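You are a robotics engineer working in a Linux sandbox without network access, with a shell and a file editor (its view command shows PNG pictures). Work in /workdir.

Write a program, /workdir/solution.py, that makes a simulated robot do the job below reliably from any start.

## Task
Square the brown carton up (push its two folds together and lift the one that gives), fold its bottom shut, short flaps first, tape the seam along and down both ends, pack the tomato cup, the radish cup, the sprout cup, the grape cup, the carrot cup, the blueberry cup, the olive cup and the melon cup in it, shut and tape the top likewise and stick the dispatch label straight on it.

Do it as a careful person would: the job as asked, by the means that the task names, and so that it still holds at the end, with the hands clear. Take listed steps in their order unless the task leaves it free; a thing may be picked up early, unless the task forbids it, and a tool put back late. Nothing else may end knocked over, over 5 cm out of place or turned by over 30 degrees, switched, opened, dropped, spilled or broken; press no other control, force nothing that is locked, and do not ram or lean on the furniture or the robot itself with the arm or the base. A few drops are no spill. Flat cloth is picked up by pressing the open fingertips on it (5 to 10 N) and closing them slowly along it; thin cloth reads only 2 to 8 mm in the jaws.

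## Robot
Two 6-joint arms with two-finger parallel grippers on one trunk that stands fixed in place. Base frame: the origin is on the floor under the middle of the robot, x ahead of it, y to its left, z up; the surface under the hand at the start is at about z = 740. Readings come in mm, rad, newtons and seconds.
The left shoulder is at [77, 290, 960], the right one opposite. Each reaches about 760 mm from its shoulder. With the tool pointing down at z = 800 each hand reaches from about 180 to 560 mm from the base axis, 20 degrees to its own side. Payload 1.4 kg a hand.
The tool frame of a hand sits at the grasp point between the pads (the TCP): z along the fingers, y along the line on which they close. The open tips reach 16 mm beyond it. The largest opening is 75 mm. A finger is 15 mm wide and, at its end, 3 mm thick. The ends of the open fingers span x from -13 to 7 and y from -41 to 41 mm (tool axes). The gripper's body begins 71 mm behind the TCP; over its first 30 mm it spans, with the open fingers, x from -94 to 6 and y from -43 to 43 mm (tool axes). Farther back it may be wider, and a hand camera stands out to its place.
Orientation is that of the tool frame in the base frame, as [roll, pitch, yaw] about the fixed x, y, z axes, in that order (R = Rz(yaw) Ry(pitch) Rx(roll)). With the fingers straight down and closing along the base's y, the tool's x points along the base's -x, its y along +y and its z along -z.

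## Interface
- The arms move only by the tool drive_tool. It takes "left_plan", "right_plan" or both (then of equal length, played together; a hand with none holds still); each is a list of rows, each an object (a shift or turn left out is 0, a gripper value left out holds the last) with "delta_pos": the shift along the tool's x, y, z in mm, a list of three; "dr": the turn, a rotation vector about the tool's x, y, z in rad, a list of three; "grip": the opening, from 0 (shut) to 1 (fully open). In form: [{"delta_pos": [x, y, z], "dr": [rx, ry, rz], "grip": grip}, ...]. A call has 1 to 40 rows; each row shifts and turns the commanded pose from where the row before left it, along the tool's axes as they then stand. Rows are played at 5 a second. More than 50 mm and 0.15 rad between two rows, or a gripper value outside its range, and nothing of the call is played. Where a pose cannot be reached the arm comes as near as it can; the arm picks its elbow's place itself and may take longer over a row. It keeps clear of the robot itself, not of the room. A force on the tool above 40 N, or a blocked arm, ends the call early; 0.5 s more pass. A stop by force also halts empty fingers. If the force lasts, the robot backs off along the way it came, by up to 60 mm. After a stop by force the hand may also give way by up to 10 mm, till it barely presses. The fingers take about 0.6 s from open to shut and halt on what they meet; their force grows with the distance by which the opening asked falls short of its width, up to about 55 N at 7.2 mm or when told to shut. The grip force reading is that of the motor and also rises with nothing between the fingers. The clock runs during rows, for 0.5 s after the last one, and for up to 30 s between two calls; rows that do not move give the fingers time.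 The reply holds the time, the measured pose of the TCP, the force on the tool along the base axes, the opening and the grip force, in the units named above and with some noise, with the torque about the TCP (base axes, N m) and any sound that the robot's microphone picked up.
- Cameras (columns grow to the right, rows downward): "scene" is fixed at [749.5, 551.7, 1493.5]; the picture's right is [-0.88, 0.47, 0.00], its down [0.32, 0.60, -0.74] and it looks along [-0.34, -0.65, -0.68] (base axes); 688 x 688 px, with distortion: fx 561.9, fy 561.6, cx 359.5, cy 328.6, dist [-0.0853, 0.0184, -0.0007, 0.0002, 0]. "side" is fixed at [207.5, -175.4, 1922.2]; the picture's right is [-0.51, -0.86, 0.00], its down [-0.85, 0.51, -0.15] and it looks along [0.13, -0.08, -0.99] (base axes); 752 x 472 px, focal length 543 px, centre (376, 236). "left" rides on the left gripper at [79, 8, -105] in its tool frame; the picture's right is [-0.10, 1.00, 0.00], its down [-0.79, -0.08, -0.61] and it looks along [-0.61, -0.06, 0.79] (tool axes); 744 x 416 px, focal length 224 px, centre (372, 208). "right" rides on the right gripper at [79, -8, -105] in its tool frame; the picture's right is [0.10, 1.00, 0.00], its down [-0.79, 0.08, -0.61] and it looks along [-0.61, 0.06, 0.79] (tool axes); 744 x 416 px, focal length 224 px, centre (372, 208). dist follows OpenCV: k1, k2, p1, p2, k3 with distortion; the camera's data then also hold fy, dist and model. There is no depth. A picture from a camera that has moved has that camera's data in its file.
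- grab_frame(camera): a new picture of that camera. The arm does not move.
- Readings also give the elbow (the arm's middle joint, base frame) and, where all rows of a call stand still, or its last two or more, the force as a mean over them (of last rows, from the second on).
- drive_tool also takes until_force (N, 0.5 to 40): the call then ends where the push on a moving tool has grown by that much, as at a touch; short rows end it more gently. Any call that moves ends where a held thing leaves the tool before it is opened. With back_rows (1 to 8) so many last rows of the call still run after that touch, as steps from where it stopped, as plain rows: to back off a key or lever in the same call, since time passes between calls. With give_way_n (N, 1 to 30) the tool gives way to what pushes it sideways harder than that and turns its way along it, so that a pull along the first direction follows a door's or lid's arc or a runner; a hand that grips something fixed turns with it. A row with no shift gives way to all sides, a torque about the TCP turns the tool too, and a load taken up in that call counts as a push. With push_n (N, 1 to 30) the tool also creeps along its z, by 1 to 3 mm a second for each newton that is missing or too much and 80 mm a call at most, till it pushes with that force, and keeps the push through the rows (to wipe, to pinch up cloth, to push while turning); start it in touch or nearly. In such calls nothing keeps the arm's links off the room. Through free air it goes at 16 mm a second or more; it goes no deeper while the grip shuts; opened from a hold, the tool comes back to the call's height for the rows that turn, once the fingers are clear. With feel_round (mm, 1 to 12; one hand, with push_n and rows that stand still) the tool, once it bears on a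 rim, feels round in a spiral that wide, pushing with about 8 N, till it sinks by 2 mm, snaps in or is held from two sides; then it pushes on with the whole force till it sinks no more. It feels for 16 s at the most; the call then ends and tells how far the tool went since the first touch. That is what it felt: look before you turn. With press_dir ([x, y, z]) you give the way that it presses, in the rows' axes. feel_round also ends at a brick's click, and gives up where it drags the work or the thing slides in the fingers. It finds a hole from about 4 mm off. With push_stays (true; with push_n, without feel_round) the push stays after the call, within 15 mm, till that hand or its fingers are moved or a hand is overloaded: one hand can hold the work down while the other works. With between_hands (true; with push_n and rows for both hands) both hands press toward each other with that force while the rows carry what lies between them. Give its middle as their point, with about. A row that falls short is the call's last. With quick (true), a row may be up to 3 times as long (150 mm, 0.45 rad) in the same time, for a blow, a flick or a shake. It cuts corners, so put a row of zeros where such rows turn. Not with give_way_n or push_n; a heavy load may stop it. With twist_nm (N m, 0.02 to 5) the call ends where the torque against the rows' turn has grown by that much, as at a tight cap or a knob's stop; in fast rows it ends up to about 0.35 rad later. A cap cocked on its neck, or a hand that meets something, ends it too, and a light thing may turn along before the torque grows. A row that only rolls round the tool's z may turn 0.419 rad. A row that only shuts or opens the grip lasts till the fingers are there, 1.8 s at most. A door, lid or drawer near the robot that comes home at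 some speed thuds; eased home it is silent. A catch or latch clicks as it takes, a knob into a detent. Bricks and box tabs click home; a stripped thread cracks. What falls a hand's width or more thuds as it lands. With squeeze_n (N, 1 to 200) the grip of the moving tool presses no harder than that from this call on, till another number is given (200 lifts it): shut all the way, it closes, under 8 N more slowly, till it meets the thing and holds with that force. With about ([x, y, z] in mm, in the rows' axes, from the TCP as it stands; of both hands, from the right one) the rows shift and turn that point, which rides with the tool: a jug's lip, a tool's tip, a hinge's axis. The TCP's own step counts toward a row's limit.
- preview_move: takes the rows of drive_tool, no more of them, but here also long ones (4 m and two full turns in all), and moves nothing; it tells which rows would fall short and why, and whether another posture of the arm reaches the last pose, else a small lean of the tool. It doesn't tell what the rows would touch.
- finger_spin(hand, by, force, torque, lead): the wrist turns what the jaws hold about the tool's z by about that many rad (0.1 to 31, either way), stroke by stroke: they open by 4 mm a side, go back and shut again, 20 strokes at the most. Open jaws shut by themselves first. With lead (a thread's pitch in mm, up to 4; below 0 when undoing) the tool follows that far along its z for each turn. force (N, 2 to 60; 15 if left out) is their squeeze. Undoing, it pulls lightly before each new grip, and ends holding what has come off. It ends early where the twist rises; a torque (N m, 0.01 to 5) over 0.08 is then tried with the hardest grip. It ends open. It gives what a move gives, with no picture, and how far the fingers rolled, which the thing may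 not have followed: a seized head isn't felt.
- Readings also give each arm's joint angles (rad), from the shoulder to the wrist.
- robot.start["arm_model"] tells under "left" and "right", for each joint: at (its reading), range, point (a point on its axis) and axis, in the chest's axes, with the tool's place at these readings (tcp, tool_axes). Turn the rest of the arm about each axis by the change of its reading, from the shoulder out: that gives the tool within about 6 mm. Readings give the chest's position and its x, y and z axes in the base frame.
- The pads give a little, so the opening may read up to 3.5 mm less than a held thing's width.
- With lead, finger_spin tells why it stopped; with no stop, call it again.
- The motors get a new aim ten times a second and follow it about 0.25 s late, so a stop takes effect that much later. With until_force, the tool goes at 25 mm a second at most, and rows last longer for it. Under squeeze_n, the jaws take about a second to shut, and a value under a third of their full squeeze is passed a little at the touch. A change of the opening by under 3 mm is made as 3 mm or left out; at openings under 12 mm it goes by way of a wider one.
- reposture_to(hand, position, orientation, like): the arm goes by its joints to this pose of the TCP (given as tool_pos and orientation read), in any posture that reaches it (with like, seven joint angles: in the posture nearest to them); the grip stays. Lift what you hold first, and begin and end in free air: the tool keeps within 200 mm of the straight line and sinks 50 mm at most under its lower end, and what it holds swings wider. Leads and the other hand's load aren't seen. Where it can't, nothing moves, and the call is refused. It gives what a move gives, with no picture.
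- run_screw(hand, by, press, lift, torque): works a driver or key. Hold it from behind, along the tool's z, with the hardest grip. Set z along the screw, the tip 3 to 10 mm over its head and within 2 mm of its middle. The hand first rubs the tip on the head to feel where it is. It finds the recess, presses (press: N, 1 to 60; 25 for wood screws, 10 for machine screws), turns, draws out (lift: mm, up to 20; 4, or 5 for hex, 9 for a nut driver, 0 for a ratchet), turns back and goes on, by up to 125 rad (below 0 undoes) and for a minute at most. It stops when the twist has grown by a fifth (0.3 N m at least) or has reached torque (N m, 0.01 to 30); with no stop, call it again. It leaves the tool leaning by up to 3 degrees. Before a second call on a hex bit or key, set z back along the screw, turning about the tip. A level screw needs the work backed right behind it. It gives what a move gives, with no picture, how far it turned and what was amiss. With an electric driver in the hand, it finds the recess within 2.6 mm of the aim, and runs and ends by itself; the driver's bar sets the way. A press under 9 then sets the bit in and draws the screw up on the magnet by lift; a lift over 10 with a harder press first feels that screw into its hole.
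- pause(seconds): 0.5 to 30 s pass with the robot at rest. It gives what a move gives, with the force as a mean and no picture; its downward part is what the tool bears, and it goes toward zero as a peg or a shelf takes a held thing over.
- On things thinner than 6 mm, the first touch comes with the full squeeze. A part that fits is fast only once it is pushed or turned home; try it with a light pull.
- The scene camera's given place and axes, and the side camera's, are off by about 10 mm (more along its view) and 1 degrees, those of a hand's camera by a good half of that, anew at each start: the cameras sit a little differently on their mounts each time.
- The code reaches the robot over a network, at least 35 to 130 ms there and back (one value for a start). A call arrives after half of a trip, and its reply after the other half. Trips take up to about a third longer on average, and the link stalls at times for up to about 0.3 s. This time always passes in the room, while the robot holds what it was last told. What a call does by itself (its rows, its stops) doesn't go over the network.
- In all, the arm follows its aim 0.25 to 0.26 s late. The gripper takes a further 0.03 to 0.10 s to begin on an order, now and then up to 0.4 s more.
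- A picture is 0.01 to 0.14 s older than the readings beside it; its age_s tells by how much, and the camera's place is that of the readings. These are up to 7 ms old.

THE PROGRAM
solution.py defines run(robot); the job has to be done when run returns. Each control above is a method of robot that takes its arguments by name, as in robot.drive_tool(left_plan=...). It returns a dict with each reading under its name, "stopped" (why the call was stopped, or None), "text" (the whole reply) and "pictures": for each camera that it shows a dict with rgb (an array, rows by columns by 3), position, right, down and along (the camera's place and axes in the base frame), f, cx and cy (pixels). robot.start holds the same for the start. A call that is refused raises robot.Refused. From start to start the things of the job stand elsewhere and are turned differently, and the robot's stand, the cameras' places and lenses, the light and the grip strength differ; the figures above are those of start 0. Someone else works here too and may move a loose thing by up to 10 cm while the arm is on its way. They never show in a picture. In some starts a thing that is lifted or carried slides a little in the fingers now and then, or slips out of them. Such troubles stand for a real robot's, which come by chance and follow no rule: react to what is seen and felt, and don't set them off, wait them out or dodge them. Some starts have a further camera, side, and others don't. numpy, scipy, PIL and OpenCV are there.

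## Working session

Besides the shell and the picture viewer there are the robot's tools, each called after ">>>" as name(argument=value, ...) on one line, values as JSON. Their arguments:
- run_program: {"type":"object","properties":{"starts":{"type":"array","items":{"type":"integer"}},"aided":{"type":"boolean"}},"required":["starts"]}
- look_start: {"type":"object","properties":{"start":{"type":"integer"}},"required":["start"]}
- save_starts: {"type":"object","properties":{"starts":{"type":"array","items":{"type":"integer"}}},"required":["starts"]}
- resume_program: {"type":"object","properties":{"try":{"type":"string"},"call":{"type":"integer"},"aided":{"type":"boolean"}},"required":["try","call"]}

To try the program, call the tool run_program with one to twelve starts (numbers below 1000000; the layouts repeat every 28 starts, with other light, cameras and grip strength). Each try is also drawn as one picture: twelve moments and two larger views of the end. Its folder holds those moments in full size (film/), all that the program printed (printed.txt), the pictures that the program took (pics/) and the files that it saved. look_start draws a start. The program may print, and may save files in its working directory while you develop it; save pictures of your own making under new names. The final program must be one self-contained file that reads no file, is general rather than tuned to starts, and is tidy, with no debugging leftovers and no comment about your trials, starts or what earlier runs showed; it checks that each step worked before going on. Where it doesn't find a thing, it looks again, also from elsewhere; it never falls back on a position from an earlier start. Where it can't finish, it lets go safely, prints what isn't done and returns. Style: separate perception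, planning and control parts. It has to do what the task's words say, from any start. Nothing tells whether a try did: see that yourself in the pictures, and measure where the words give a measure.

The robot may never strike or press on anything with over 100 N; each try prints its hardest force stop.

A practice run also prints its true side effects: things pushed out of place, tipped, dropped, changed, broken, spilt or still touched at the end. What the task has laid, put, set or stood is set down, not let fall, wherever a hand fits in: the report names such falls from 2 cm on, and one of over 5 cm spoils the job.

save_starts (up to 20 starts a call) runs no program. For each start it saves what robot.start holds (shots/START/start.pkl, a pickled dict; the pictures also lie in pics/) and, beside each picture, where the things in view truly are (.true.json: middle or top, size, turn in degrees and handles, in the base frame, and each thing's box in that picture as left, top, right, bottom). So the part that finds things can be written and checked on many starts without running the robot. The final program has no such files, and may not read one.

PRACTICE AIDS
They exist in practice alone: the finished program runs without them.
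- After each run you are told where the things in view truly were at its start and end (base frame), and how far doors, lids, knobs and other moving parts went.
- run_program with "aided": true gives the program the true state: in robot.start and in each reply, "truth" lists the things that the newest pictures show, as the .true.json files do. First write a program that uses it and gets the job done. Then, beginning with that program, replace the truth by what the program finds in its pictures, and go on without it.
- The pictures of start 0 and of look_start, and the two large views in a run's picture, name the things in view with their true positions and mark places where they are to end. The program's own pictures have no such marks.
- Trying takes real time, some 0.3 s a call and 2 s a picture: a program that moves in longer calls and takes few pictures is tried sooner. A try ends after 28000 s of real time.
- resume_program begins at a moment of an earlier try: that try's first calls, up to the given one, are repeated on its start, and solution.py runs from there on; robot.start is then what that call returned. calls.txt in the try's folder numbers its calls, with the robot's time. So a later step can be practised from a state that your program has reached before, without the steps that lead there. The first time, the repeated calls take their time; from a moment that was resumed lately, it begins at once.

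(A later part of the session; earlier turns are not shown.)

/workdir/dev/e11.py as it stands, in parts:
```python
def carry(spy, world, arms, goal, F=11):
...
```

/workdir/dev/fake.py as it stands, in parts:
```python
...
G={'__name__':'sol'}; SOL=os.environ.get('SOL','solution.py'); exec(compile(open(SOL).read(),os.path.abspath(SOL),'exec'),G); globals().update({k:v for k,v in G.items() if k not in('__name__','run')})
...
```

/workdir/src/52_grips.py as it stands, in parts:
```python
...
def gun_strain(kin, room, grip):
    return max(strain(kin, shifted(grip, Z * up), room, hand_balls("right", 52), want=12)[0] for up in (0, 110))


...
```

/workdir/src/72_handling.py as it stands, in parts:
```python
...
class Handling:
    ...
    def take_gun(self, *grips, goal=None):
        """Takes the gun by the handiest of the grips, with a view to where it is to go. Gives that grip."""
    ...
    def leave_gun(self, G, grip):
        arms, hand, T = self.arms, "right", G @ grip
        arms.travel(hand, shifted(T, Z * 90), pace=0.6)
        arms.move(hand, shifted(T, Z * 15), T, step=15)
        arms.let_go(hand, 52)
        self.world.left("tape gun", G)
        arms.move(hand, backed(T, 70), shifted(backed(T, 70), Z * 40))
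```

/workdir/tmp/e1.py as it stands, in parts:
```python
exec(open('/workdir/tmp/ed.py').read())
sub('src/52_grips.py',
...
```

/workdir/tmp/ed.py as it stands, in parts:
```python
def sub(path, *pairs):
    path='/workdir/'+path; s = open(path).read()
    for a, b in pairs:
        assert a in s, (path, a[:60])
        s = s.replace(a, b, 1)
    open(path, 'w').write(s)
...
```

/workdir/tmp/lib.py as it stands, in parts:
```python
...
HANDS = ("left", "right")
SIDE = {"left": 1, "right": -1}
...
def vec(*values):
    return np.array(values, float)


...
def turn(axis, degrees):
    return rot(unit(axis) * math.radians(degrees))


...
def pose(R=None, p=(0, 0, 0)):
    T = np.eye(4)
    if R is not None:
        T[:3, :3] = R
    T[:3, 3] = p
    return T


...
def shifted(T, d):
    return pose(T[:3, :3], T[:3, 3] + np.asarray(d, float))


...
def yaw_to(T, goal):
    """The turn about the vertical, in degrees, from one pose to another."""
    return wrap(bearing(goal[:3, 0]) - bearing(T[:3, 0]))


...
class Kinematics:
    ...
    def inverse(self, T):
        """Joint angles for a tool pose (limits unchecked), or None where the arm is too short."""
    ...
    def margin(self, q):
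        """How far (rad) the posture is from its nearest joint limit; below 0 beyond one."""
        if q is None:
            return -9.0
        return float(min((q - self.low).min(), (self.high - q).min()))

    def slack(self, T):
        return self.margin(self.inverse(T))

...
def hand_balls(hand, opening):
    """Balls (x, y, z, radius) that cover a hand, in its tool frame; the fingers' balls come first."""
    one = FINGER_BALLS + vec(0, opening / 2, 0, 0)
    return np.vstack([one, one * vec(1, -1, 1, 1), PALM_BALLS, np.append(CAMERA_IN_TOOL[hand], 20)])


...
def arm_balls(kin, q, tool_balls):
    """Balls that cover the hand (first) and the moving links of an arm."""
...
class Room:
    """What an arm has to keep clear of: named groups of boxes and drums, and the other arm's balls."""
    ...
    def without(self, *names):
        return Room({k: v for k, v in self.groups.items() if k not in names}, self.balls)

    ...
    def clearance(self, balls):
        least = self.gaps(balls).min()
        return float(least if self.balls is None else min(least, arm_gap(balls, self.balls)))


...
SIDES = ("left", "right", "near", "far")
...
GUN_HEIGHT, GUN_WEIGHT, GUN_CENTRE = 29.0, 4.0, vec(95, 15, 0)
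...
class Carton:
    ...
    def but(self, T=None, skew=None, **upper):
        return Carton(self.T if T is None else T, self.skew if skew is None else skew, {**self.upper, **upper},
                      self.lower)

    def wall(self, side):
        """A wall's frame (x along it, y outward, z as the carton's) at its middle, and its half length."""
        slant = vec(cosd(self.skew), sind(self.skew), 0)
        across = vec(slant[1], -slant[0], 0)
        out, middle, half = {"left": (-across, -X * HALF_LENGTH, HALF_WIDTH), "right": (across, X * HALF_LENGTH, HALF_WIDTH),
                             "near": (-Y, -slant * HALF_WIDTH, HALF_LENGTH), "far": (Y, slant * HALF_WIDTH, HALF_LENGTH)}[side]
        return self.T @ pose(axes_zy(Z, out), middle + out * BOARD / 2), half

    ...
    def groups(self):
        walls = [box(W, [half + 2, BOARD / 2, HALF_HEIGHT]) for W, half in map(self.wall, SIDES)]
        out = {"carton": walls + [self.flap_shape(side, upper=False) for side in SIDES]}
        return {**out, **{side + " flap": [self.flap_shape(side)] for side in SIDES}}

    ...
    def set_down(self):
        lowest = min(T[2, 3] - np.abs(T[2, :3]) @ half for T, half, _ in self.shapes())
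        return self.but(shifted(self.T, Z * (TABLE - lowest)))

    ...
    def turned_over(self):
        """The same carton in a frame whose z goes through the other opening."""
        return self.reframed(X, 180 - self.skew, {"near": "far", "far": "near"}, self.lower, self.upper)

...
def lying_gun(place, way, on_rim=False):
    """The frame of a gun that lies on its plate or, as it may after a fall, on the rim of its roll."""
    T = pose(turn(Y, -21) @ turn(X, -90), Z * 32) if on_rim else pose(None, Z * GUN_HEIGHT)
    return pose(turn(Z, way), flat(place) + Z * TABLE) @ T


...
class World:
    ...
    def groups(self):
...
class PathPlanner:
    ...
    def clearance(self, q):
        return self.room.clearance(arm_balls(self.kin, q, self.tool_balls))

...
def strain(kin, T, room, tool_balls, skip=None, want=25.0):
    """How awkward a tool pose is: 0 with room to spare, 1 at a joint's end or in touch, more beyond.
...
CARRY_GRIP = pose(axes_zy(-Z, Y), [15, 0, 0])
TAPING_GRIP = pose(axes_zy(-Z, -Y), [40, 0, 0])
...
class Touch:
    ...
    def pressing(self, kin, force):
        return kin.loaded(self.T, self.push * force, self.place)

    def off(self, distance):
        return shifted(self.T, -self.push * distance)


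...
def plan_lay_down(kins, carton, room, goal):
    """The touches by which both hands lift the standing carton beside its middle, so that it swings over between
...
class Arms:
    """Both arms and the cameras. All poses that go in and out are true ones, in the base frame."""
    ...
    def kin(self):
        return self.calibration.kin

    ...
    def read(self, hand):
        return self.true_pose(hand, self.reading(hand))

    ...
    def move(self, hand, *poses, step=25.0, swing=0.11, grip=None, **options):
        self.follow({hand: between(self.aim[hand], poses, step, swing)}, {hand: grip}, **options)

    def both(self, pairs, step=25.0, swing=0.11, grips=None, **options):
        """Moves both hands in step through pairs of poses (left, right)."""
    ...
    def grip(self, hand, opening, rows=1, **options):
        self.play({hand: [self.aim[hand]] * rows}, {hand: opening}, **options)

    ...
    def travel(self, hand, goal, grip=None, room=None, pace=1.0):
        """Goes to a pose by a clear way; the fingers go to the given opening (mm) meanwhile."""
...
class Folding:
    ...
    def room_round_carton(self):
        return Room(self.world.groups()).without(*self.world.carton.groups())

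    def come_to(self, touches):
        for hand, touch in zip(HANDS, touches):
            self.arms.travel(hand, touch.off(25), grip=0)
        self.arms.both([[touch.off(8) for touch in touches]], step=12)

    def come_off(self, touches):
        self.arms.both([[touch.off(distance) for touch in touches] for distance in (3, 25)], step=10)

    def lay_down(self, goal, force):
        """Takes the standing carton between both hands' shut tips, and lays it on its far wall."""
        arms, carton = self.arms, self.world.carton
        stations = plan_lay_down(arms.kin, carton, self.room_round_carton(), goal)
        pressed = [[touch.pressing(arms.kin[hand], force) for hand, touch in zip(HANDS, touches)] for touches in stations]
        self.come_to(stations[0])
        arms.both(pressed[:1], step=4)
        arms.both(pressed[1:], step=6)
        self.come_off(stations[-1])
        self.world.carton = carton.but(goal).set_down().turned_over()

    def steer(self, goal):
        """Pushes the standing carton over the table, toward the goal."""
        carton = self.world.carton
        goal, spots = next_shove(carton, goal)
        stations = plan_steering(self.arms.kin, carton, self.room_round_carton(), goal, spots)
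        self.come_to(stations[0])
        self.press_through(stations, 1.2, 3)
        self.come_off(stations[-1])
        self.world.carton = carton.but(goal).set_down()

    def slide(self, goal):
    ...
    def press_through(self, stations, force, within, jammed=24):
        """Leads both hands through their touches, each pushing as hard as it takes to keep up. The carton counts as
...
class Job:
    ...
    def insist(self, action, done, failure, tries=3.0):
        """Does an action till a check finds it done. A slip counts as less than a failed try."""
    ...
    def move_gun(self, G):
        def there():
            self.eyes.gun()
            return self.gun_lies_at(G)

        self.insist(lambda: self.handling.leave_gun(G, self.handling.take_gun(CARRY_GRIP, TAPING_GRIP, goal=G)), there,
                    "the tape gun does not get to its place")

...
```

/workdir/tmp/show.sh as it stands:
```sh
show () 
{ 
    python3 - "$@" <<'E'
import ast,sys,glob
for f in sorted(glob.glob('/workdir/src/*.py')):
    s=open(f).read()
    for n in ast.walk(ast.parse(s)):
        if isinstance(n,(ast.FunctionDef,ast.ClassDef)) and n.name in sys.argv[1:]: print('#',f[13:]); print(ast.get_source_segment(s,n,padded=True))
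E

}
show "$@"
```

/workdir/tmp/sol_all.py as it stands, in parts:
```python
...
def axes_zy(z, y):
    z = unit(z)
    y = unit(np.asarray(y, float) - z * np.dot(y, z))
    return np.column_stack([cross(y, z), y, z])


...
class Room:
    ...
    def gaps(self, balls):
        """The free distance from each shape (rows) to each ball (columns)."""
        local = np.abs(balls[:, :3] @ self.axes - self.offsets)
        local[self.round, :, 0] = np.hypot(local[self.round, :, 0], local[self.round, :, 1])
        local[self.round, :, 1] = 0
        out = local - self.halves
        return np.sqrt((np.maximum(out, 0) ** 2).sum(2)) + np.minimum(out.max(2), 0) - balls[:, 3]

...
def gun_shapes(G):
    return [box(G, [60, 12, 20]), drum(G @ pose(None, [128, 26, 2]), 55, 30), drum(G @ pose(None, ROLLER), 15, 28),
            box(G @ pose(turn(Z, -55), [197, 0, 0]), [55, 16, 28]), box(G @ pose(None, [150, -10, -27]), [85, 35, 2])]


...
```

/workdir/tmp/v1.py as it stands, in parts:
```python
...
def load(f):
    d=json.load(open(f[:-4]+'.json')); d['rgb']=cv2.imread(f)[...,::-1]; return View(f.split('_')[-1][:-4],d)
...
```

View /workdir/tmp/m.png

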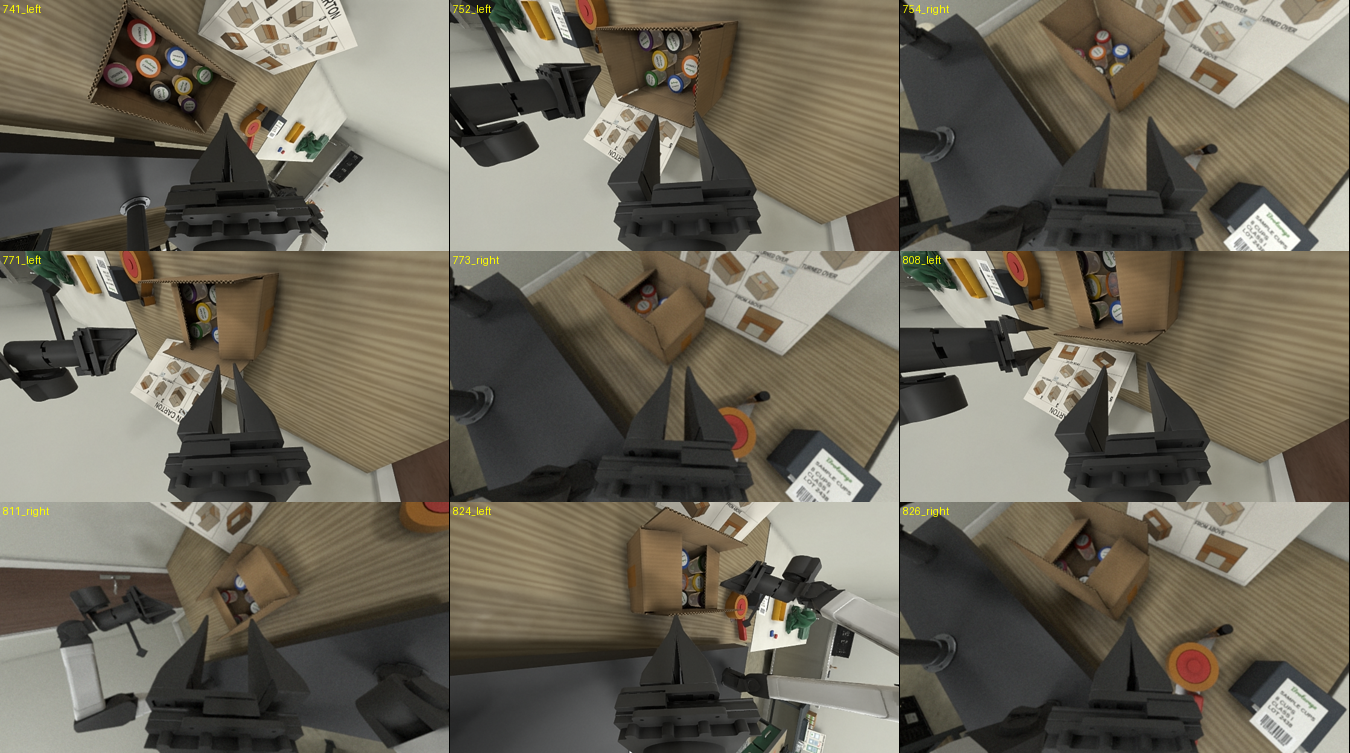

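```bash
cd /workdir; ls runs/137_start362/pics/*.png | xargs -n1 basename | sort -n | tail -26 | sed 's/.png//' | tr '\n' ' '; echo; grep -n -B9 -A4 "pause" runs/137_start362/calls.txt | tail -15 | cut -d: -f2- | cut -d- -f2- | tr '\n' ';'; echo;  ls runs/137_start364/pics/*.png | xargs -n1 basename | sort -n | tail -32 | sed 's/.png//' | tr '\n' ' '; sed -n 195,245p src/72_handling.py; bash tmp/show.sh gun_strain plan_gun_rest gun_space; grep -n "CARRY_GRIP =\|TAPING_GRIP =" -B6 src/*.py | cut -c1-170
```

```text
602_left 622_left 623_scene 624_side 626_left 630_left 648_left 649_scene 650_side 652_left 657_left 665_left 667_left 669_left 671_left 674_left 676_left 678_left 680_left 682_left 685_left 688_left 690_left 692_left 694_left 697_left 
-;612 1276.7 s drive_tool;613 1277.6 s drive_tool;614 1278.4 s drive_tool;615 1279.2 s drive_tool;616 1279.2 s grab_frame;617 1280.5 s drive_tool;618 1283.0 s drive_tool;619 1284.4 s drive_tool;620 1285.8 s drive_tool;621 1287.3 s pause;622 1289.7 s drive_tool;623 1290.4 s reposture_to;624 1290.5 s grab_frame;625 1293.5 s drive_tool;
051_right 053_right 056_right 058_right 061_right 063_right 065_right 068_right 071_right 073_right 076_right 079_right 082_left 088_left 100_left 104_left 115_left 120_left 131_left 138_left 149_left 153_left 164_right 170_right 173_right 179_right 182_right 184_right 186_right 188_right 190_right 192_right     def lift_gun(self, grip, sure):
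        """False if the gun is no longer seen where it was, or the fingers have not met its handle."""
        arms, hand = self.arms, "right"
        T = self.world.gun @ grip
        arms.travel(hand, shifted(T, Z * 110), grip=52)
        arms.move(hand, shifted(T, Z * 45))
        arms.settle(hand, shifted(T, Z * 45))
        seen = find_gun([arms.look(hand)], self.world.gun)
        if sure if seen is None else gap(seen, self.world.gun)[0] < 14:
            arms.move(hand, shifted(arms.aim[hand], -Z * 45), step=15)
            arms.grip(hand, 0, 2, squeeze_n=200)
            if 17 < arms.opening(hand) < 34:
                self.world.taken("tape gun")
                self.gun_grip, arms.load[hand] = grip, gun_load(grip)
                self.eyes.hub = hub_mask(arms.look(hand))
            else:
                arms.let_go(hand, 52)
        arms.move(hand, shifted(T, Z * 90), step=15)
        return arms.load[hand] is not NO_LOAD

    def take_gun(self, *grips, goal=None):
        """Takes the gun by the handiest of the grips, with a view to where it is to go. Gives that grip."""
        for attempt in range(7):
            before = self.world.gun
            places = [G for G in (self.eyes.gun(), goal) if G is not None]
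            kin, room = self.arms.kin["right"], self.arms.room("right").without("gun")
            sure = attempt and gap(before, places[0])[0] < 8
            grip = min(grips, key=lambda grip: max(0.5, *(gun_strain(kin, room, G @ grip) for G in places)))
            try:
                if places[0][2, 2] < 0.5:
                    _, grip, tipping = plan_gun_roll(kin, self.world, room, places[0])
                    if self.lift_gun(grip, sure):
                        self.leave_gun(tipping, grip)
                elif self.lift_gun(grip, sure):
                    return grip
            except Slip as slip:
                print("Trouble:", slip)
        raise Trouble("the tape gun does not stay in the fingers")

    def leave_gun(self, G, grip):
        arms, hand, T = self.arms, "right", G @ grip
        arms.travel(hand, shifted(T, Z * 90), pace=0.6)
        arms.move(hand, shifted(T, Z * 15), T, step=15)
        arms.let_go(hand, 52)
        self.world.left("tape gun", G)
        arms.move(hand, backed(T, 70), shifted(backed(T, 70), Z * 40))
# 52_grips.py
def gun_strain(kin, room, grip):
    return max(strain(kin, shifted(grip, Z * up), room, hand_balls("right", 52), want=12)[0] for up in (0, 110))
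# 52_grips.py
def gun_space(G):
    """Balls round the lying gun and the hand that takes it, with room to spare."""
    balls = [placed(G, GUN_BALLS)] + [placed(G @ grip, hand_balls("right", 52)) for grip in (CARRY_GRIP, TAPING_GRIP)]
    return np.vstack(balls) + vec(0, 0, 0, 10)
# 52_grips.py
def plan_gun_rest(kin, world, keep_out):
    """A place for the lying gun where the hand can leave it and take it again the other way round. Cups can give way."""
    room = Room(world.groups()).without("gun", *world.cups)
    things, cups = room.without("table").plus(work=keep_out), Room({"cups": list(map(cup_shape, world.cups.values()))})

    def gun_at_rest(p):
        return pose(turn(Z, p[2]), [p[0], p[1], TABLE + GUN_HEIGHT])

    def trouble(p):
        G = gun_at_rest(p)
        values = [gun_strain(kin, room, G @ grip) for grip in (CARRY_GRIP, TAPING_GRIP)]
        values += [1 - things.clearance(placed(G, GUN_BALLS)) / 30,
                   1 + world.overhang(apply(G, [[40, 0, 0], [128, 26, 0], [200, -10, 0]])) / 40]
        return max(0.2, *values) + 0.2 * ramp(cups.clearance(gun_space(G)), 14, -10) + norm(p[:2] - home[:2]) / 3000

    home = world.gun[:3, 3]
    seeds = [(home[0] + x, home[1] + y, bearing(home + vec(x, y, 0) - kin.base) + yaw)
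             for x in (-110, -40, 30, 100) for y in (-270, -200, -130, -60, 10) for yaw in (-110, -80, 80, 100)]
    return gun_at_rest(minimise(trouble, seeds, (30, 30, 12), rounds=24)[0])
src/52_grips.py-184-        crowded += [strain(kin, T, room, palm, want=20)[0] for T in way]
src/52_grips.py-185-        return max(*crowded, 0.4) + abs(p[0]) / 50 + (abs(p[2] - 5) + abs(p[3] - 16)) / 100
src/52_grips.py-186-
src/52_grips.py-187-    return poses(minimise(trouble, [(0, lean, 4, roll) for lean in (5, 40) for roll in (6, 14)], (3, 4, 2, 3), rounds=12)[0])
src/52_grips.py-188-
src/52_grips.py-189-
src/52_grips.py:190:CARRY_GRIP = pose(axes_zy(-Z, Y), [15, 0, 0])
src/52_grips.py:191:TAPING_GRIP = pose(axes_zy(-Z, -Y), [40, 0, 0])
```

```bash
cd /workdir; python3 - <<'E'
from PIL import Image, ImageDraw
fs=['137_start362/pics/652_left','137_start362/pics/657_left','137_start362/pics/665_left','137_start364/pics/164_right','137_start364/pics/179_right','137_start364/pics/184_right']
W,H=450,252
im=Image.new('RGB',(W*3,H*2))
for i,f in enumerate(fs):
    t=Image.open('runs/'+f+'.png').convert('RGB').resize((W,H)); ImageDraw.Draw(t).text((3,3),f[9:],fill='yellow'); im.paste(t,((i%3)*W,(i//3)*H))
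im.save('tmp/m.png')
import json
for f in fs[:3]: print(json.load(open('runs/'+f+'.json'))['position'])
E
sed -n 135,165p runs/137_start364/calls.txt | cut -d' ' -f1,2,4 | tr '\n' ';' | sed 's/drive_tool/d/g;s/grab_frame/g/g'; bash tmp/show.sh plan_gun_roll; grep -n "def gun" -A22 src/70_eyes.py | head -30
```

```text
[366.4, 327.0, 1038.0]
[497.9, 298.1, 959.0]
[366.9, 331.4, 1044.7]
135 291.2 d;136 293.6 d;137 293.7 g;138 295.8 d;139 299.1 d;140 300.3 d;141 301.1 d;142 301.1 g;143 303.4 d;144 304.6 d;145 304.6 g;146 306.6 d;147 308.6 d;148 310.2 pause;149 314.7 d;150 315.5 reposture_to;151 315.5 g;152 317.9 d;153 318.0 g;154 320.2 d;155 320.2 g;156 322.5 d;157 322.5 g;158 324.8 d;159 324.8 g;160 327.2 d;161 327.2 g;162 329.6 d;163 329.7 g;164 334.8 d;165 336.8 d;# 52_grips.py
def plan_gun_roll(kin, world, room, G):
    """How to roll a gun from its rim onto its plate: the strain, the grip, and the pose in which to let it go."""
    fingers, things, head = hand_balls("right", 52), room.without("table"), Room({"head": gun_shapes(G)[1:]})

    def grip_at(p):
        return inv(G) @ down(apply(G, X * 10), bearing(G[:3, 0]) + 180 * p[4], p[3])

    def tipping(p):
        T = blend(lying_gun(vec(*p[:2], 0), p[2], True), lying_gun(vec(*p[:2], 0), p[2]), 0.65)
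        return shifted(T, Z * (TABLE + 3 - min(map(lowest, gun_shapes(T)))))

    def trouble(p):
        grip, T, lying = grip_at(p), tipping(p), lying_gun(vec(*p[:2], 0), p[2])
        hands = [T @ grip, backed(T @ grip, 70), G @ grip, shifted(G @ grip, Z * 110)]
        values = [strain(kin, hand, room, fingers, want=16)[0] for hand in hands]
        values += [1 + world.overhang(apply(lying, GUN_BALLS[:, :3])) / 50, gun_strain(kin, room, lying @ CARRY_GRIP),
                   1 - min(things.clearance(placed(way, GUN_BALLS)) for way in (T, lying)) / 60,
                   1 - min(head.clearance(placed(shifted(G @ grip, Z * up), fingers)) for up in (0, 40, 80)) / 20]
        return max(0.2, *values) + 0.3 * np.mean(np.maximum(values, 0)) + abs(p[3]) / 300

    seeds = [(*(kin.base + heading(aside) * far)[:2], way, lean, flip)
             for aside in (-50, -30, -10) for far in (330, 410) for way in range(0, 360, 30)
             for lean in (-20, 20) for flip in (0, 1)]
    p, value = minimise(trouble, seeds, (30, 30, 12, 10, 0), rounds=20)
    return value, grip_at(p), tipping(p)
148:    def gun(self):
149-        """The gun as seen from close by. If it is not near its last place, it is looked for from farther off."""
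150-        looks, misses = (((-0.25, 0, 1), 290), ((-0.3, 0.4, 0.85), 380), ((-0.1, -0.2, 1), 450)), 0
151-        for _ in range(6):
152-            G = self.world.gun
153-            view = self.view_from("right", apply(G, [[-60, 0, 0], [130, 65, 20], [165, 0, 20]]), *looks[min(misses, 2)])
154-            found = find_gun([view] + (self.fixed_views() if misses else []), G if misses < 2 else None)
155-            if found is not None:
156-                self.world.gun = found
157-                if gap(found, G)[0] < (15 if misses else 120):
158-                    return found
159-            misses = misses + 1 if found is None else 0
160-            if misses > 2:
161-                break
162-        raise Trouble("the tape gun is not to be seen")
163-
164:    def gun_has_slid(self):
165-        """Whether the gun sits otherwise in the fingers than when they took it."""
166-        hub = hub_mask(self.arms.look("right"))
167-        return (hub & self.hub).sum() < 0.6 * (hub | self.hub).sum()
168-
169-    def label(self):
170-        L = self.world.label
171-        for back, up in ((70, 200), (40, 300)):
172-            view = self.hand_view("right", corners(feeder_shapes(L)), L[:3, 3] - L[:3, 1] * back + Z * up)
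173-            found = find_label([view], self.world.table, L)
174-            if found is not None:
175-                self.world.label = found
176-                return found
177-        raise Trouble("the label is not on its feeder")
```

View /workdir/tmp/m.png

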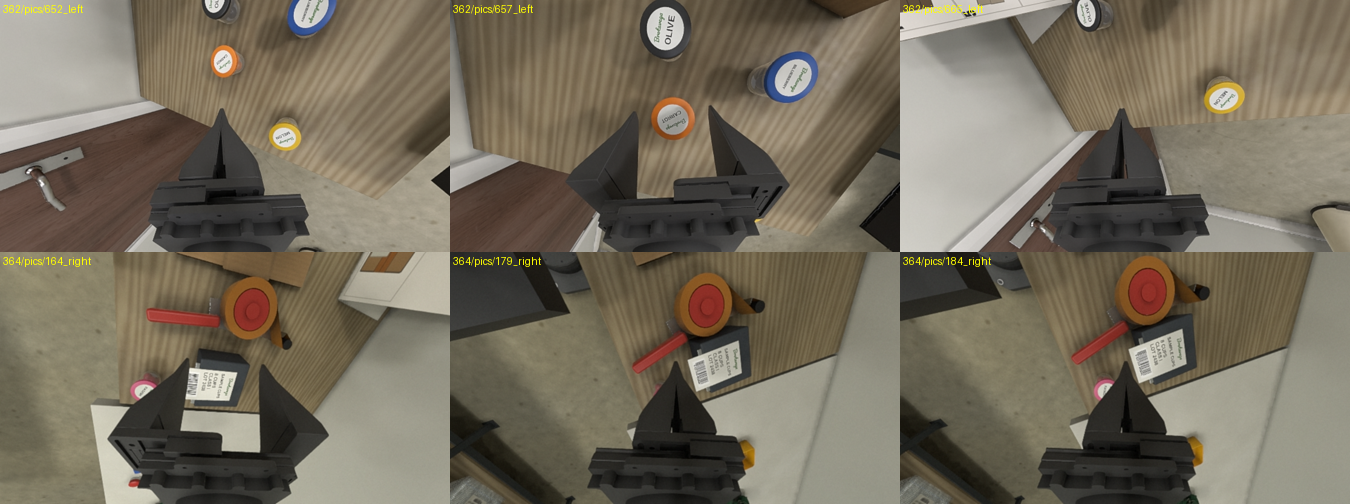

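```bash
cd /workdir; cat src/*.py > tmp/lib.py; sed -n 1,30p dev/fake.py | cut -c1-200 | grep -n "class Fake" -A8 | head -14; grep -n "GUN_CENTRE =\|GUN_HEIGHT =\|^def lying_gun" -A3 src/35_things.py | cut -c1-150; bash tmp/show.sh gun_shapes feeder_shapes gun_load; cat > tmp/g364.py <<'E'
exec(open('tmp/lib.py').read())
import pickle
st=pickle.load(open('shots/0/start.pkl','rb'))
class R: start=st
w=World(); arms=Arms(R,w); kin=arms.kin['right']
print(np.round(kin.low,2),np.round(kin.high,2), kin.base)
w.label=pose(turn(Z,-86),[388,-591,815]); w.cups={'radish':vec(264,-635,740)}
w.gun=G=lying_gun(vec(361,-493,0)-turn(Z,18)@GUN_CENTRE,18); print(np.round(G[:3,3]))
room=Room(w.groups()).without('gun')
for n,g in (('carry',CARRY_GRIP),('taping',TAPING_GRIP)):
    for up in (0,110):
        T=shifted(G@g,Z*up); q=kin.inverse(T); print(n,up,np.round(q,2),round(kin.margin(q),2),round(room.clearance(arm_balls(kin,q,hand_balls('right',52)))))
E
python3 tmp/g364.py
```

```text
8:class Fake:
9-    world=None
10-    class Refused(Exception): pass
11-    def __init__(self,state,tr,pics,ck=None):
12-        self.start=dict(state,truth=tr,pictures=pics); self.s={k:v for k,v in state.items() if k!='pictures'}; self.tr=tr; self.pics=pics; self.ck=ck
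13-        if ck: a=thaw(ck['job'])['arms']; self.kin=a.nominal; self.T=a.command
14-        else:
15-            self.kin={h:Kinematics(state,h) for h in HANDS}
16-            self.T={h:pose(Rotation.from_euler('xyz',state[h+'_orientation']).as_matrix(),state[h+'_tool_pos']) for h in HANDS}
12:GUN_HEIGHT, GUN_WEIGHT, GUN_CENTRE = 29.0, 4.0, vec(95, 15, 0)
13-GUN_BALLS = np.array([[-45, 0, 0, 22], [-15, 0, 0, 22], [128, 26, 0, 52], [100, 50, 0, 30], [154, 50, 0, 30],
14-                      [128, 55, 0, 30], [150, 2, 0, 30], [95, 2, 0, 30], [185, -10, 0, 28], [212, -18, 14, 16],
15-                      [212, -18, -14, 16], [231, -32, 14, 14], [231, -32, -14, 14]]
--
126:def lying_gun(place, way, on_rim=False):
127-    """The frame of a gun that lies on its plate or, as it may after a fall, on the rim of its roll."""
128-    T = pose(turn(Y, -21) @ turn(X, -90), Z * 32) if on_rim else pose(None, Z * GUN_HEIGHT)
129-    return pose(turn(Z, way), flat(place) + Z * TABLE) @ T
# 35_things.py
def gun_load(grip):
    return Load("tape gun", 15, grip, GUN_BALLS, GUN_WEIGHT, GUN_CENTRE)
# 35_things.py
def gun_shapes(G):
    return [box(G, [60, 12, 20]), drum(G @ pose(None, [128, 26, 2]), 55, 30), drum(G @ pose(None, ROLLER), 15, 28),
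            box(G @ pose(turn(Z, -55), [197, 0, 0]), [55, 16, 28]), box(G @ pose(None, [150, -10, -27]), [85, 35, 2])]
# 35_things.py
def feeder_shapes(L):
    """L is the label's frame: y along its length, away from the end that stands out."""
    return [box(L @ pose(None, [0, 26, -FEEDER_HEIGHT / 2]), [60, 59, FEEDER_HEIGHT / 2]), box(L, [*LABEL_HALF, 1])]
[-2.58 -1.54  0.39 -1.54  0.03 -2.06] [3.02 2.06 3.05 1.54 3.11 2.06] [  60.  -300.   919.1]
[ 275. -537.  769.]
carry 0 [-0.68  0.58  1.98  0.58  1.57 -0.99] 0.96 -5
carry 110 [-0.68  0.36  1.81  0.97  1.57 -0.99] 0.56 54
taping 0 [-0.84  0.49  2.13  0.52  1.57  1.98] 0.08 -2
taping 110 [-0.84  0.25  1.95  0.94  1.57  1.98] 0.08 48
```

```bash
cd /workdir; cat >> tmp/g364.py <<'E'
head=Room({'h':gun_shapes(G)[1:]})
for side in (1,-1):
  for x in (-15,0,15,40):
    out=[]
    for pitch in (-20,0,20):
      for op in (52,40):
        g=pose(turn(Y,pitch)@axes_zy(-Z,side*Y),[x,0,0]); T=G@g; q=kin.inverse(T); B=arm_balls(kin,q,hand_balls('right',op))
        c={k:Room({k:v}).gaps(B).min(0) for k,v in w.groups().items() if k!='gun'}; k=min(c,key=lambda k:c[k].min())
        out.append('%3d/%d %s b%d %d h%d'%(pitch,op,k[:4],c[k].argmin(),c[k].min(),head.clearance(B)))
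    print(side,x,' | '.join(out),round(kin.margin(q),2))
E
python3 tmp/g364.py | tail -8; grep -n "def slack" -A5 src/20_kinematics.py; grep -n "def straddle" -A16 src/54_carton_moves.py; bash tmp/show.sh short_flap_grip next_shove plan_steering wall_touch | cut -c1-140; sed -n 152,199p src/74_carton_work.py
```

```text
1 -15 -20/52 tabl b11 14 h47 | -20/40 tabl b11 14 h47 |   0/52 feed b20 -5 h14 |   0/40 feed b20 -4 h14 |  20/52 feed b21 -31 h-18 |  20/40 feed b21 -26 h-18 0.76
1 0 -20/52 feed b17 2 h34 | -20/40 feed b17 6 h34 |   0/52 feed b20 -5 h13 |   0/40 feed b20 -3 h13 |  20/52 feed b21 -28 h-18 |  20/40 feed b21 -22 h-18 0.72
1 15 -20/52 feed b17 -3 h21 | -20/40 feed b17 1 h21 |   0/52 feed b19 -5 h1 |   0/40 feed b19 -4 h0 |  20/52 feed b20 -28 h-18 |  20/40 feed b20 -24 h-18 0.69
1 40 -20/52 feed b17 -5 h6 | -20/40 feed b17 -5 h6 |   0/52 feed b17 -16 h-5 |   0/40 feed b17 -10 h-5 |  20/52 feed b20 -24 h-24 |  20/40 feed b19 -19 h-24 0.62
-1 -15 -20/52 tabl b0 12 h75 | -20/40 tabl b0 12 h75 |   0/52 tabl b0 12 h53 |   0/40 tabl b0 12 h53 |  20/52 tabl b0 14 h19 |  20/40 tabl b0 14 h19 0.04
-1 0 -20/52 radi b8 9 h60 | -20/40 tabl b0 12 h60 |   0/52 tabl b0 12 h52 |   0/40 tabl b0 12 h52 |  20/52 feed b7 13 h19 |  20/40 tabl b0 14 h19 -0.0
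-1 15 -20/52 radi b8 8 h45 | -20/40 tabl b0 12 h45 |   0/52 tabl b0 12 h50 |   0/40 tabl b0 12 h50 |  20/52 feed b7 0 h19 |  20/40 feed b7 1 h19 -0.05
-1 40 -20/52 radi b9 6 h22 | -20/40 tabl b0 12 h22 |   0/52 feed b7 -1 h26 |   0/40 feed b7 0 h26 |  20/52 feed b7 -6 h15 |  20/40 feed b7 -5 h14 -0.11
111:    def slack(self, T):
112-        return self.margin(self.inverse(T))
113-
114-    def jacobian(self, q, point):
115-        """Rows: the motion (mm) of a point of the hand and its turn, for a turn of each joint."""
116-        J = np.zeros((6, 6))
284:def straddle(carton, hand, short, far, slack=0.0):
285-    """A hand astride the far flap, as two touches: its inner fingertip on the short flap at its own end, and its
286-    outer finger on the far flap's edge, or `slack` mm off it."""
287-    along, F = carton.T[:3, 0], carton.flap(hand, short)
288-    R = turn(along, max(12, far + 4)) @ down(along, bearing(along * SIDE[hand]), 24)[:3, :3]
289-    tip = apply(F, [0, BOARD / 2, 45]) + carton.T[:3, 1] * (HALF_WIDTH - 34)
290-    edge = apply(carton.flap("far", far), [0, BOARD / 2, FLAP]) - along * SIDE[hand] * 85
291-    outward = R[:, 1] * SIDE[hand]
292-    opening = min(FULL_OPENING, (edge - tip) @ outward - 2 + slack)
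293-    T = tool_at(tip, R, TIP - Y * SIDE[hand] * (opening / 2 + 2))
294-    return Touch(T, tip, -F[:3, 1], opening), Touch(T, edge, -outward, opening)
295-
296-
297-def far_hook(carton, angle, off=0.0, opening=44.0):
298-    """The pad of the right hand's outer finger on the far flap. It pushes from nearly straight above, so that the
299-    carton does not slide."""
300-    F, along = carton.flap("far", angle), carton.T[:3, 0]
# 54_carton_moves.py
def next_shove(carton, goal):
    """The pose to which the standing carton is pushed next on its way to the goal, and for each hand the wall and
    the end of it. Fingers slide on the walls, so each kind of shove leaves one way of moving out."""
    swing, aside = yaw_to(carton.T, goal), (goal[:3, 3] - carton.T[:3, 3]) @ carton.T[:3, 0]
    if abs(swing) > 25:
        walls = {hand: max(SIDES, key=lambda side: carton.but(goal).wall(side)[0][1, 1] * SIDE[hand]) for hand in HANDS}
        return goal, {hand: (walls[hand], -np.sign(swing)) for hand in HANDS}
    if abs(aside) > 15:
        return shifted(carton.T, carton.T[:3, 0] * aside), {hand: (hand, 0) for hand in HANDS}
    ahead = {hand: apply(inv(carton.T) @ goal, -X * SIDE[hand] * HALF_LENGTH)[1] > 0 for hand in HANDS}
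    return shifted(goal, -goal[:3, 0] * aside), {hand: ("near", SIDE[hand]) if ahead[hand] else ("far", -SIDE[hand])
                                                 for hand in HANDS}
# 54_carton_moves.py
def plan_steering(kins, carton, room, goal, spots):
    """The touches by which the hands, each at its spot on a wall, push the standing carton to the goal."""
    far, angle = gap(carton.T, carton.but(goal).set_down().T)
    path = [carton.but(blend(carton.T, goal, s)).set_down() for s in np.linspace(0, 1, 3 if far + 140 * angle < 70 else 7)]
    tested = [0, len(path) // 3, 2 * len(path) // 3, len(path) - 1]
    bodies = {k: Room(path[k].groups()) for k in tested}

    def pushes(hand, p, stages):
        return {k: wall_push(path[k], *spots[hand], *(p[:3] + (p[3:] - p[:3]) * k / (len(path) - 1))) for k in stages}

    def trouble(hand, p):
        balls, values = hand_balls(hand, 0), []
        for k, (touch, off) in pushes(hand, p, bodies).items():
            T = touch.off(25 if k in (0, len(path) - 1) else 0)
            values += [strain(kins[hand], T, room, balls, want=35)[0], (off - 6) / 16,
                       1 - bodies[k].clearance(placed(touch.T, balls[len(FINGERS):])) / 25,
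                       1.5 - bodies[k].clearance(placed(touch.off(25), balls)) / 10]
        return max(values) + 0.5 * np.mean(np.maximum(values, 0)) + norm(p[:3] - p[3:]) / 600

    def best(hand):
        seeds = [(-SIDE[hand] * head, lean, roll) * 2 for head in (0, 30, 60, 90, 120)
                 for lean in (15, 40, 70) for roll in (-60, 0, 60)]
        p, _ = minimise(lambda p: trouble(hand, p), seeds, (15, 8, 20) * 2, rounds=20)
        return [touch for touch, _ in pushes(hand, p, range(len(path))).values()]

    return list(zip(*map(best, HANDS)))
# 54_carton_moves.py
def short_flap_grip(carton, hand):
    """The fingers, from above, round the upright short flap at the hand's own end."""
    F = carton.flap(hand)
    place = apply(F, [0, 0, FLAP - 24]) - carton.T[:3, 1] * 10
    return tool_at(place, down(place, bearing(carton.T[:3, 1]), 10)[:3, :3], vec(-5, 0, 4))
    def press_through(self, stations, force, within, jammed=24):
        """Leads both hands through their touches, each pushing as hard as it takes to keep up. The carton counts as
        jammed if they lag by so many mm at the first push."""
        arms, forces = self.arms, dict.fromkeys(HANDS, force)
        for k, touches in enumerate(stations):
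            for _ in range(4):
                arms.both([[touch.pressing(arms.kin[hand], forces[hand] * (1 if k else 0.5))
                            for hand, touch in zip(HANDS, touches)]],
                          step=8, swing=0.08, grips={hand: touch.opening for hand, touch in zip(HANDS, touches)})
                lags = [0.0]
                for hand, touch in zip(HANDS, touches if k else []):
                    point = apply(inv(touch.T), touch.place)
                    lags.append((touch.place - apply(arms.read(hand), point)) @ touch.push)
                    give = (apply(touch.pressing(arms.kin[hand], 1), point) - touch.place) @ touch.push
                    forces[hand] = float(np.clip(forces[hand] + 0.7 * lags[-1] / (give + 0.4), 0.4 * force, 10))
                if max(lags) < within:
                    break
            if max(lags) > (jammed if k == 1 else 24):
                arms.both([[arms.read(hand) for hand in HANDS]], step=8)
                raise Trouble("the carton does not give way")

    def hook_short_flaps(self, last):
        arms, carton = self.arms, self.world.carton
        for hand in HANDS:
            arms.travel(hand, hook(carton, hand, 0, 30, 70).T, grip=56)
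        self.press_through([[hook(carton, hand, angle) for hand in HANDS] for angle in (*range(0, last, 15), last)], 5, 5, 6.5)

    def spread_long_flaps(self):
        """Long flaps that lean inward by a few degrees bar the way of the short ones."""
        carton = self.world.carton
        stations = plan_spreading(self.arms.kin, carton, self.room_round_carton())
        self.come_to(stations[0])
        self.press_through(stations, 5, 4)
        self.arms.pause(4)
        self.come_off(stations[0])
        self.arms.both([[shifted(touch.off(25), Z * 60) for touch in stations[0]]])
        self.world.carton = carton.but(near=-6, far=-6)

    def crease_short_flaps(self, angle):
        """Bends both short flaps in, and holds them till they have taken the bend."""
        arms, carton, rest = self.arms, self.world.carton, 0.6 * angle
        self.hook_short_flaps(angle)
        arms.pause(12)
        arms.both([[hook(carton, hand, a).T for hand in HANDS] for a in np.linspace(angle, rest, 5)[1:]], step=15)
        arms.both([[shifted(hook(carton, hand, rest).T, Z * up - carton.T[:3, 0] * SIDE[hand] * out) for hand in HANDS]
                   for up, out in ((30, 10), (90, 70))])
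        self.world.carton = carton.but(left=rest, right=rest, skew=90)
```

```bash
cd /workdir; bash tmp/show.sh wall_push plan_lay_down Touch | cut -c1-140; grep -h "?? " runs/1[23]*/trace.txt | grep -v "slipped\|slid in" | sed 's/:[0-9]* / /' | cut -c7-170 | sort | head -30
```

```text
# 54_carton_moves.py
class Touch:
    """A hand's pose on the work: the place where it touches, the way in which it pushes, and its opening."""

    def __init__(self, T, place, push, opening):
        self.T, self.place, self.push, self.opening = T, place, push, opening

    def pressing(self, kin, force):
        return kin.loaded(self.T, self.push * force, self.place)

    def off(self, distance):
        return shifted(self.T, -self.push * distance)
# 54_carton_moves.py
def plan_lay_down(kins, carton, room, goal):
    """The touches by which both hands lift the standing carton beside its middle, so that it swings over between
    their tips, and lay it at the goal."""
    last = carton.but(goal).set_down().T
    tilted = [last @ about([0, HALF_WIDTH + BOARD, -HALF_HEIGHT - FLAP], X, angle) for angle in (45, 30, 15, 0)]
    path = [carton.T, shifted(carton.T, Z * 35), shifted(tilted[0], Z * 8), *tilted]

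    def touches(p):
        return [[end_pinch(C, hand, [0, *p[:2]], *p[2 + 2 * k:4 + 2 * k]) for k, hand in enumerate(HANDS)] for C in path]

    def trouble(p):
        stations, values = touches(p), []
        for k, hand in enumerate(HANDS):
            first, top, end = (stations[n][k] for n in (0, 2, -1))
            values.append(max(strain(kins[hand], T, room, hand_balls(hand, 0))[0]
                              for T in (first.off(30), first.T, top.T, end.T, end.off(30))))
        beyond = np.maximum(0, np.abs(p - [-50, 0, 45, 20, 45, 20]) - [12, 24, 90, 5, 90, 5]).sum()
        return max(values) + 0.3 * min(values) + beyond / 4 + (p[0] + p[1]) / 130

    seeds = [(-45, up, left, 23, right, 23) for up in (0, 20) for left in (25, 45, 65) for right in (45, 70)]
    return touches(minimise(trouble, seeds, (5, 8, 10, 2, 10, 2), rounds=16)[0])
# 54_carton_moves.py
def wall_push(carton, side, end, head, lean, roll):
    """The shut fingers on a wall, toward one of its ends; their side may meet its upper edge. Also gives how far
    their tip then is from where they touch, across the wall and along it."""
    W, half = carton.wall(side)
    spot = vec(end * (half - 24), BOARD / 2, HALF_HEIGHT - 22)
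    T = tool_at(apply(W, spot), down(W[:3, 3], head, lean)[:3, :3] @ turn(Z, roll), TIP)
    points = apply(inv(W) @ T, np.vstack([FINGER_EDGES, FINGER_EDGES * [1, -1, 1]]))
    nearest = min(points[points[:, 2] < HALF_HEIGHT + 3], key=lambda point: point[1])
    off = flat(spot - nearest) * [0.5, 1, 0]
    return Touch(shifted(T, W[:3, :3] @ off), apply(W, nearest + off), -W[:3, 1], 0.0), norm(off)
?? hand_view right [  74. -351. 1450.] j3 -2.31 robot/b44 88 arm 476: a pose is out of the right arm's reach
?? hand_view right [  83. -338. 1461.] j3 -2.33 robot/b44 88 arm 475: a pose is out of the right arm's reach
?? hand_view right [  86. -300. 1440.] j3 -2.26 robot/b36 69 arm 456: a pose is out of the right arm's reach
?? hand_view right [  90. -341. 1435.] j3 -2.30 robot/b44 89 arm 472: a pose is out of the right arm's reach
?? hand_view right [ 103. -325. 1454.] j3 -2.30 robot/b44 89 arm 472: a pose is out of the right arm's reach
?? hand_view right [ 122. -399. 1436.] j3 -2.34 robot/b44 88 arm 478: a pose is out of the right arm's reach
?? hand_view right [ 124. -355. 1450.] j3 -2.32 robot/b44 89 arm 469: a pose is out of the right arm's reach
?? hand_view right [ 129. -355. 1404.] j3 -2.19 robot/b44 89 arm 467: a pose is out of the right arm's reach
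?? hand_view right [ 132. -341. 1465.] j3 -2.39 robot/b44 89 arm 469: a pose is out of the right arm's reach
?? hand_view right [ 140. -443. 1457.] j3 -2.43 robot/b44 86 arm 509: a pose is out of the right arm's reach
?? hand_view right [ 143. -372. 1411.] j3 -2.25 robot/b44 89 arm 462: a pose is out of the right arm's reach
?? hand_view right [ 144. -373. 1433.] j3 -2.38 robot/b44 89 arm 466: a pose is out of the right arm's reach
?? hand_view right [ 145. -342. 1438.] j3 -2.27 robot/b44 89 arm 467: a pose is out of the right arm's reach
?? hand_view right [ 146. -400. 1425.] j3 -2.26 robot/b44 89 arm 475: a pose is out of the right arm's reach
?? hand_view right [ 156. -342. 1452.] j3 -2.34 robot/b44 89 arm 462: a pose is out of the right arm's reach
?? hand_view right [ 156. -350. 1416.] j3 -2.25 robot/b44 89 arm 468: a pose is out of the right arm's reach
?? hand_view right [ 158. -414. 1454.] j3 -2.37 robot/b44 88 arm 489: a pose is out of the right arm's reach
?? hand_view right [ 161. -390. 1417.] j3 -2.16 robot/b44 89 arm 465: a pose is out of the right arm's reach
?? hand_view right [ 164. -423. 1427.] j3 -2.27 robot/b44 88 arm 496: a pose is out of the right arm's reach
?? hand_view right [ 166. -377. 1444.] j3 -2.40 robot/b44 89 arm 461: a pose is out of the right arm's reach
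?? hand_view right [ 179. -382. 1449.] j3 -2.47 robot/b44 89 arm 454: a pose is out of the right arm's reach
?? hand_view right [ 187. -346. 1411.] j3 -2.33 robot/b44 88 arm 458: a pose is out of the right arm's reach
?? hand_view right [ 188. -346. 1398.] j3 -2.27 robot/b44 88 arm 452: a pose is out of the right arm's reach
?? hand_view right [ 193. -333. 1397.] j3 -2.28 robot/b44 88 arm 469: a pose is out of the right arm's reach
?? lift_gun right [ 281. -465.  879.] j5 -0.00 robot/b21 57 arm 323: a pose is out of the right arm's reach
?? lift_gun right [ 343. -287. 1449.] unreachable: a pose is out of the right arm's reach
?? lift_gun right [ 352. -286. 1451.] unreachable: a pose is out of the right arm's reach
?? lift_gun right [ 357. -285. 1450.] unreachable: a pose is out of the right arm's reach
?? lift_gun right [ 388. -293. 1437.] unreachable: a pose is out of the right arm's reach
?? lift_gun right [ 455. -376. 1206.] unreachable: a pose is out of the right arm's reach
```

```bash
cd /workdir; python3 - <<'E'
exec(open('/workdir/tmp/ed.py').read())
sub('src/74_carton_work.py',
("""    def lay_down(self, goal, force):
        \"\"\"Takes the standing carton between both hands' shut tips, and lays it on its far wall.\"\"\"
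        arms, carton = self.arms, self.world.carton
        stations = plan_lay_down(arms.kin, carton, self.room_round_carton(), goal)
        pressed = [[touch.pressing(arms.kin[hand], force) for hand, touch in zip(HANDS, touches)] for touches in stations]
        self.come_to(stations[0])
        arms.both(pressed[:1], step=4)
        arms.both(pressed[1:], step=6)
        self.come_off(stations[-1])
        self.world.carton = carton.but(goal).set_down().turned_over()

    def steer(self, goal):
        \"\"\"Pushes the standing carton over the table, toward the goal.\"\"\"
        carton = self.world.carton
        goal, spots = next_shove(carton, goal)
        stations = plan_steering(self.arms.kin, carton, self.room_round_carton(), goal, spots)
        self.come_to(stations[0])
        self.press_through(stations, 1.2, 3)
        self.come_off(stations[-1])
        self.world.carton = carton.but(goal).set_down()
""","""    def carry(self, stations, force):
        \"\"\"Takes the carton between both hands' shut tips, and leads it through the stations.\"\"\"
        arms = self.arms
        pressed = [[touch.pressing(arms.kin[hand], force) for hand, touch in zip(HANDS, touches)] for touches in stations]
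        self.come_to(stations[0])
        arms.both(pressed[:1], step=4)
        arms.both(pressed[1:], step=6)
        self.come_off(stations[-1])

    def lay_down(self, goal, force):
        \"\"\"Lays the standing carton on its far wall.\"\"\"
        carton = self.world.carton
        self.carry(plan_lay_down(self.arms.kin, carton, self.room_round_carton(), goal), force)
        self.world.carton = carton.but(goal).set_down().turned_over()

    def steer(self, goal):
        \"\"\"Pushes the standing carton over the table, toward the goal. Where the hands cannot get behind it, they
        haul it by its sides.\"\"\"
        kins, carton = self.arms.kin, self.world.carton
        stage, spots = next_shove(carton, goal)
        stations = plan_steering(kins, carton, self.room_round_carton(), stage, spots)
        if within_reach(kins, Room(self.world.groups()), stations[0]):
            self.come_to(stations[0])
            self.press_through(stations, 1.2, 3)
            self.come_off(stations[-1])
        else:
            stage, spots = next_haul(carton, goal)
            self.carry(plan_steering(kins, carton, self.room_round_carton(), stage, spots), 9)
        self.world.carton = carton.but(stage).set_down()
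"""))
sub('src/54_carton_moves.py',
("""        walls = {hand: max(SIDES, key=lambda side: carton.but(goal).wall(side)[0][1, 1] * SIDE[hand]) for hand in HANDS}
        return goal, {hand: (walls[hand], -np.sign(swing)) for hand in HANDS}
""","""        return goal, {hand: (wall_toward(carton.but(goal), hand), -np.sign(swing)) for hand in HANDS}
"""),
("""def next_shove(carton, goal):""","""def wall_toward(carton, hand):
    return max(SIDES, key=lambda side: carton.wall(side)[0][1, 1] * SIDE[hand])


def next_shove(carton, goal):"""),
("""def plan_steering(""","""def next_haul(carton, goal):
    \"\"\"Like next_shove, for hands that hold the carton between them by the middles of two walls.\"\"\"
    stage = pose(turn(Z, np.clip(yaw_to(carton.T, goal), -15, 15)) @ carton.T[:3, :3], goal[:3, 3])
    return stage, {hand: (wall_toward(carton, hand), 0) for hand in HANDS}


def within_reach(kins, room, touches):
    return all(strain(kins[hand], touch.off(25), room, hand_balls(hand, 0))[0] < 1 for hand, touch in zip(HANDS, touches))


def plan_steering("""))
sub('src/52_grips.py',("""TAPING_GRIP = pose(axes_zy(-Z, -Y), [40, 0, 0])
""","""TAPING_GRIP = pose(axes_zy(-Z, -Y), [40, 0, 0])
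SLANTED_GRIPS = [pose(turn(Y, -20) @ axes_zy(-Z, Y * side)) for side in (1, -1)]
"""),
("""def gun_space(G):""","""def handiest_grip(kin, room, grips, places):
    \"\"\"The grip that suits the gun best at all of the places. A slanted one is for a gun that has fallen into a corner.\"\"\"
    def trouble(grip):
        beyond_reach = any(kin.slack(within_wrist(kin, G @ grip)) < 0.03 for G in places)
        return max(0.5, *(gun_strain(kin, room, G @ grip) for G in places)) + 3 * beyond_reach + 0.3 * (grip[2, 2] > -0.99)

    return min(grips, key=trouble)


def within_wrist(kin, T):
    \"\"\"A grip from above, turned a little if the wrist is at its end. The thing turns along as the fingers shut.\"\"\"
    return max((pose(turn(Z, angle) @ T[:3, :3], T[:3, 3]) for angle in (0, -3, 3, -6, 6)), key=lambda T: min(kin.slack(T), 0.06))


def gun_space(G):"""))
sub('src/72_handling.py',("        T = self.world.gun @ grip\n        arms.travel(hand, shifted(T, Z * 110), grip=52)","        T = within_wrist(arms.kin[hand], self.world.gun @ grip)\n        arms.travel(hand, shifted(T, Z * 110), grip=52)"),
("min(grips, key=lambda grip: max(0.5, *(gun_strain(kin, room, G @ grip) for G in places)))","handiest_grip(kin, room, grips, places)"))
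sub('src/80_job.py',("""        self.insist(lambda: self.handling.leave_gun(G, self.handling.take_gun(CARRY_GRIP, TAPING_GRIP, goal=G)), there,
                    "the tape gun does not get to its place")""","""        def move():
            self.handling.leave_gun(G, self.handling.take_gun(CARRY_GRIP, TAPING_GRIP, *SLANTED_GRIPS, goal=G))

        self.insist(move, there, "the tape gun does not get to its place")"""))
E
grep -n "def pose" -A8 src/10_geometry.py; grep -n "def yaw_to" -A4 src/*.py; cat src/*.py > tmp/lib.py; cat >> tmp/g364.py <<'E'
rest=lying_gun(vec(300,-475,0)-turn(Z,27)@GUN_CENTRE,27)
g=handiest_grip(kin,room,[CARRY_GRIP,TAPING_GRIP,*SLANTED_GRIPS],[G,rest]); print(np.round(g,2))
E
python3 tmp/g364.py | tail -4; ./mk.sh dev/x8.py; ./dryall.sh 0 23
```

```text
62:def pose(R=None, p=(0, 0, 0)):
63-    T = np.eye(4)
64-    if R is not None:
65-        T[:3, :3] = R
66-    T[:3, 3] = p
67-    return T
68-
69-
70-def inv(T):
src/10_geometry.py:141:def yaw_to(T, goal):
src/10_geometry.py-142-    """The turn about the vertical, in degrees, from one pose to another."""
src/10_geometry.py-143-    return wrap(bearing(goal[:3, 0]) - bearing(T[:3, 0]))
src/10_geometry.py-144-
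src/10_geometry.py-145-
[[ 0.94  0.    0.34  0.  ]
 [ 0.   -1.    0.    0.  ]
 [ 0.34  0.   -0.94  0.  ]
 [ 0.    0.    0.    1.  ]]
0: 0   t=1469
23: 0   t=1404
```

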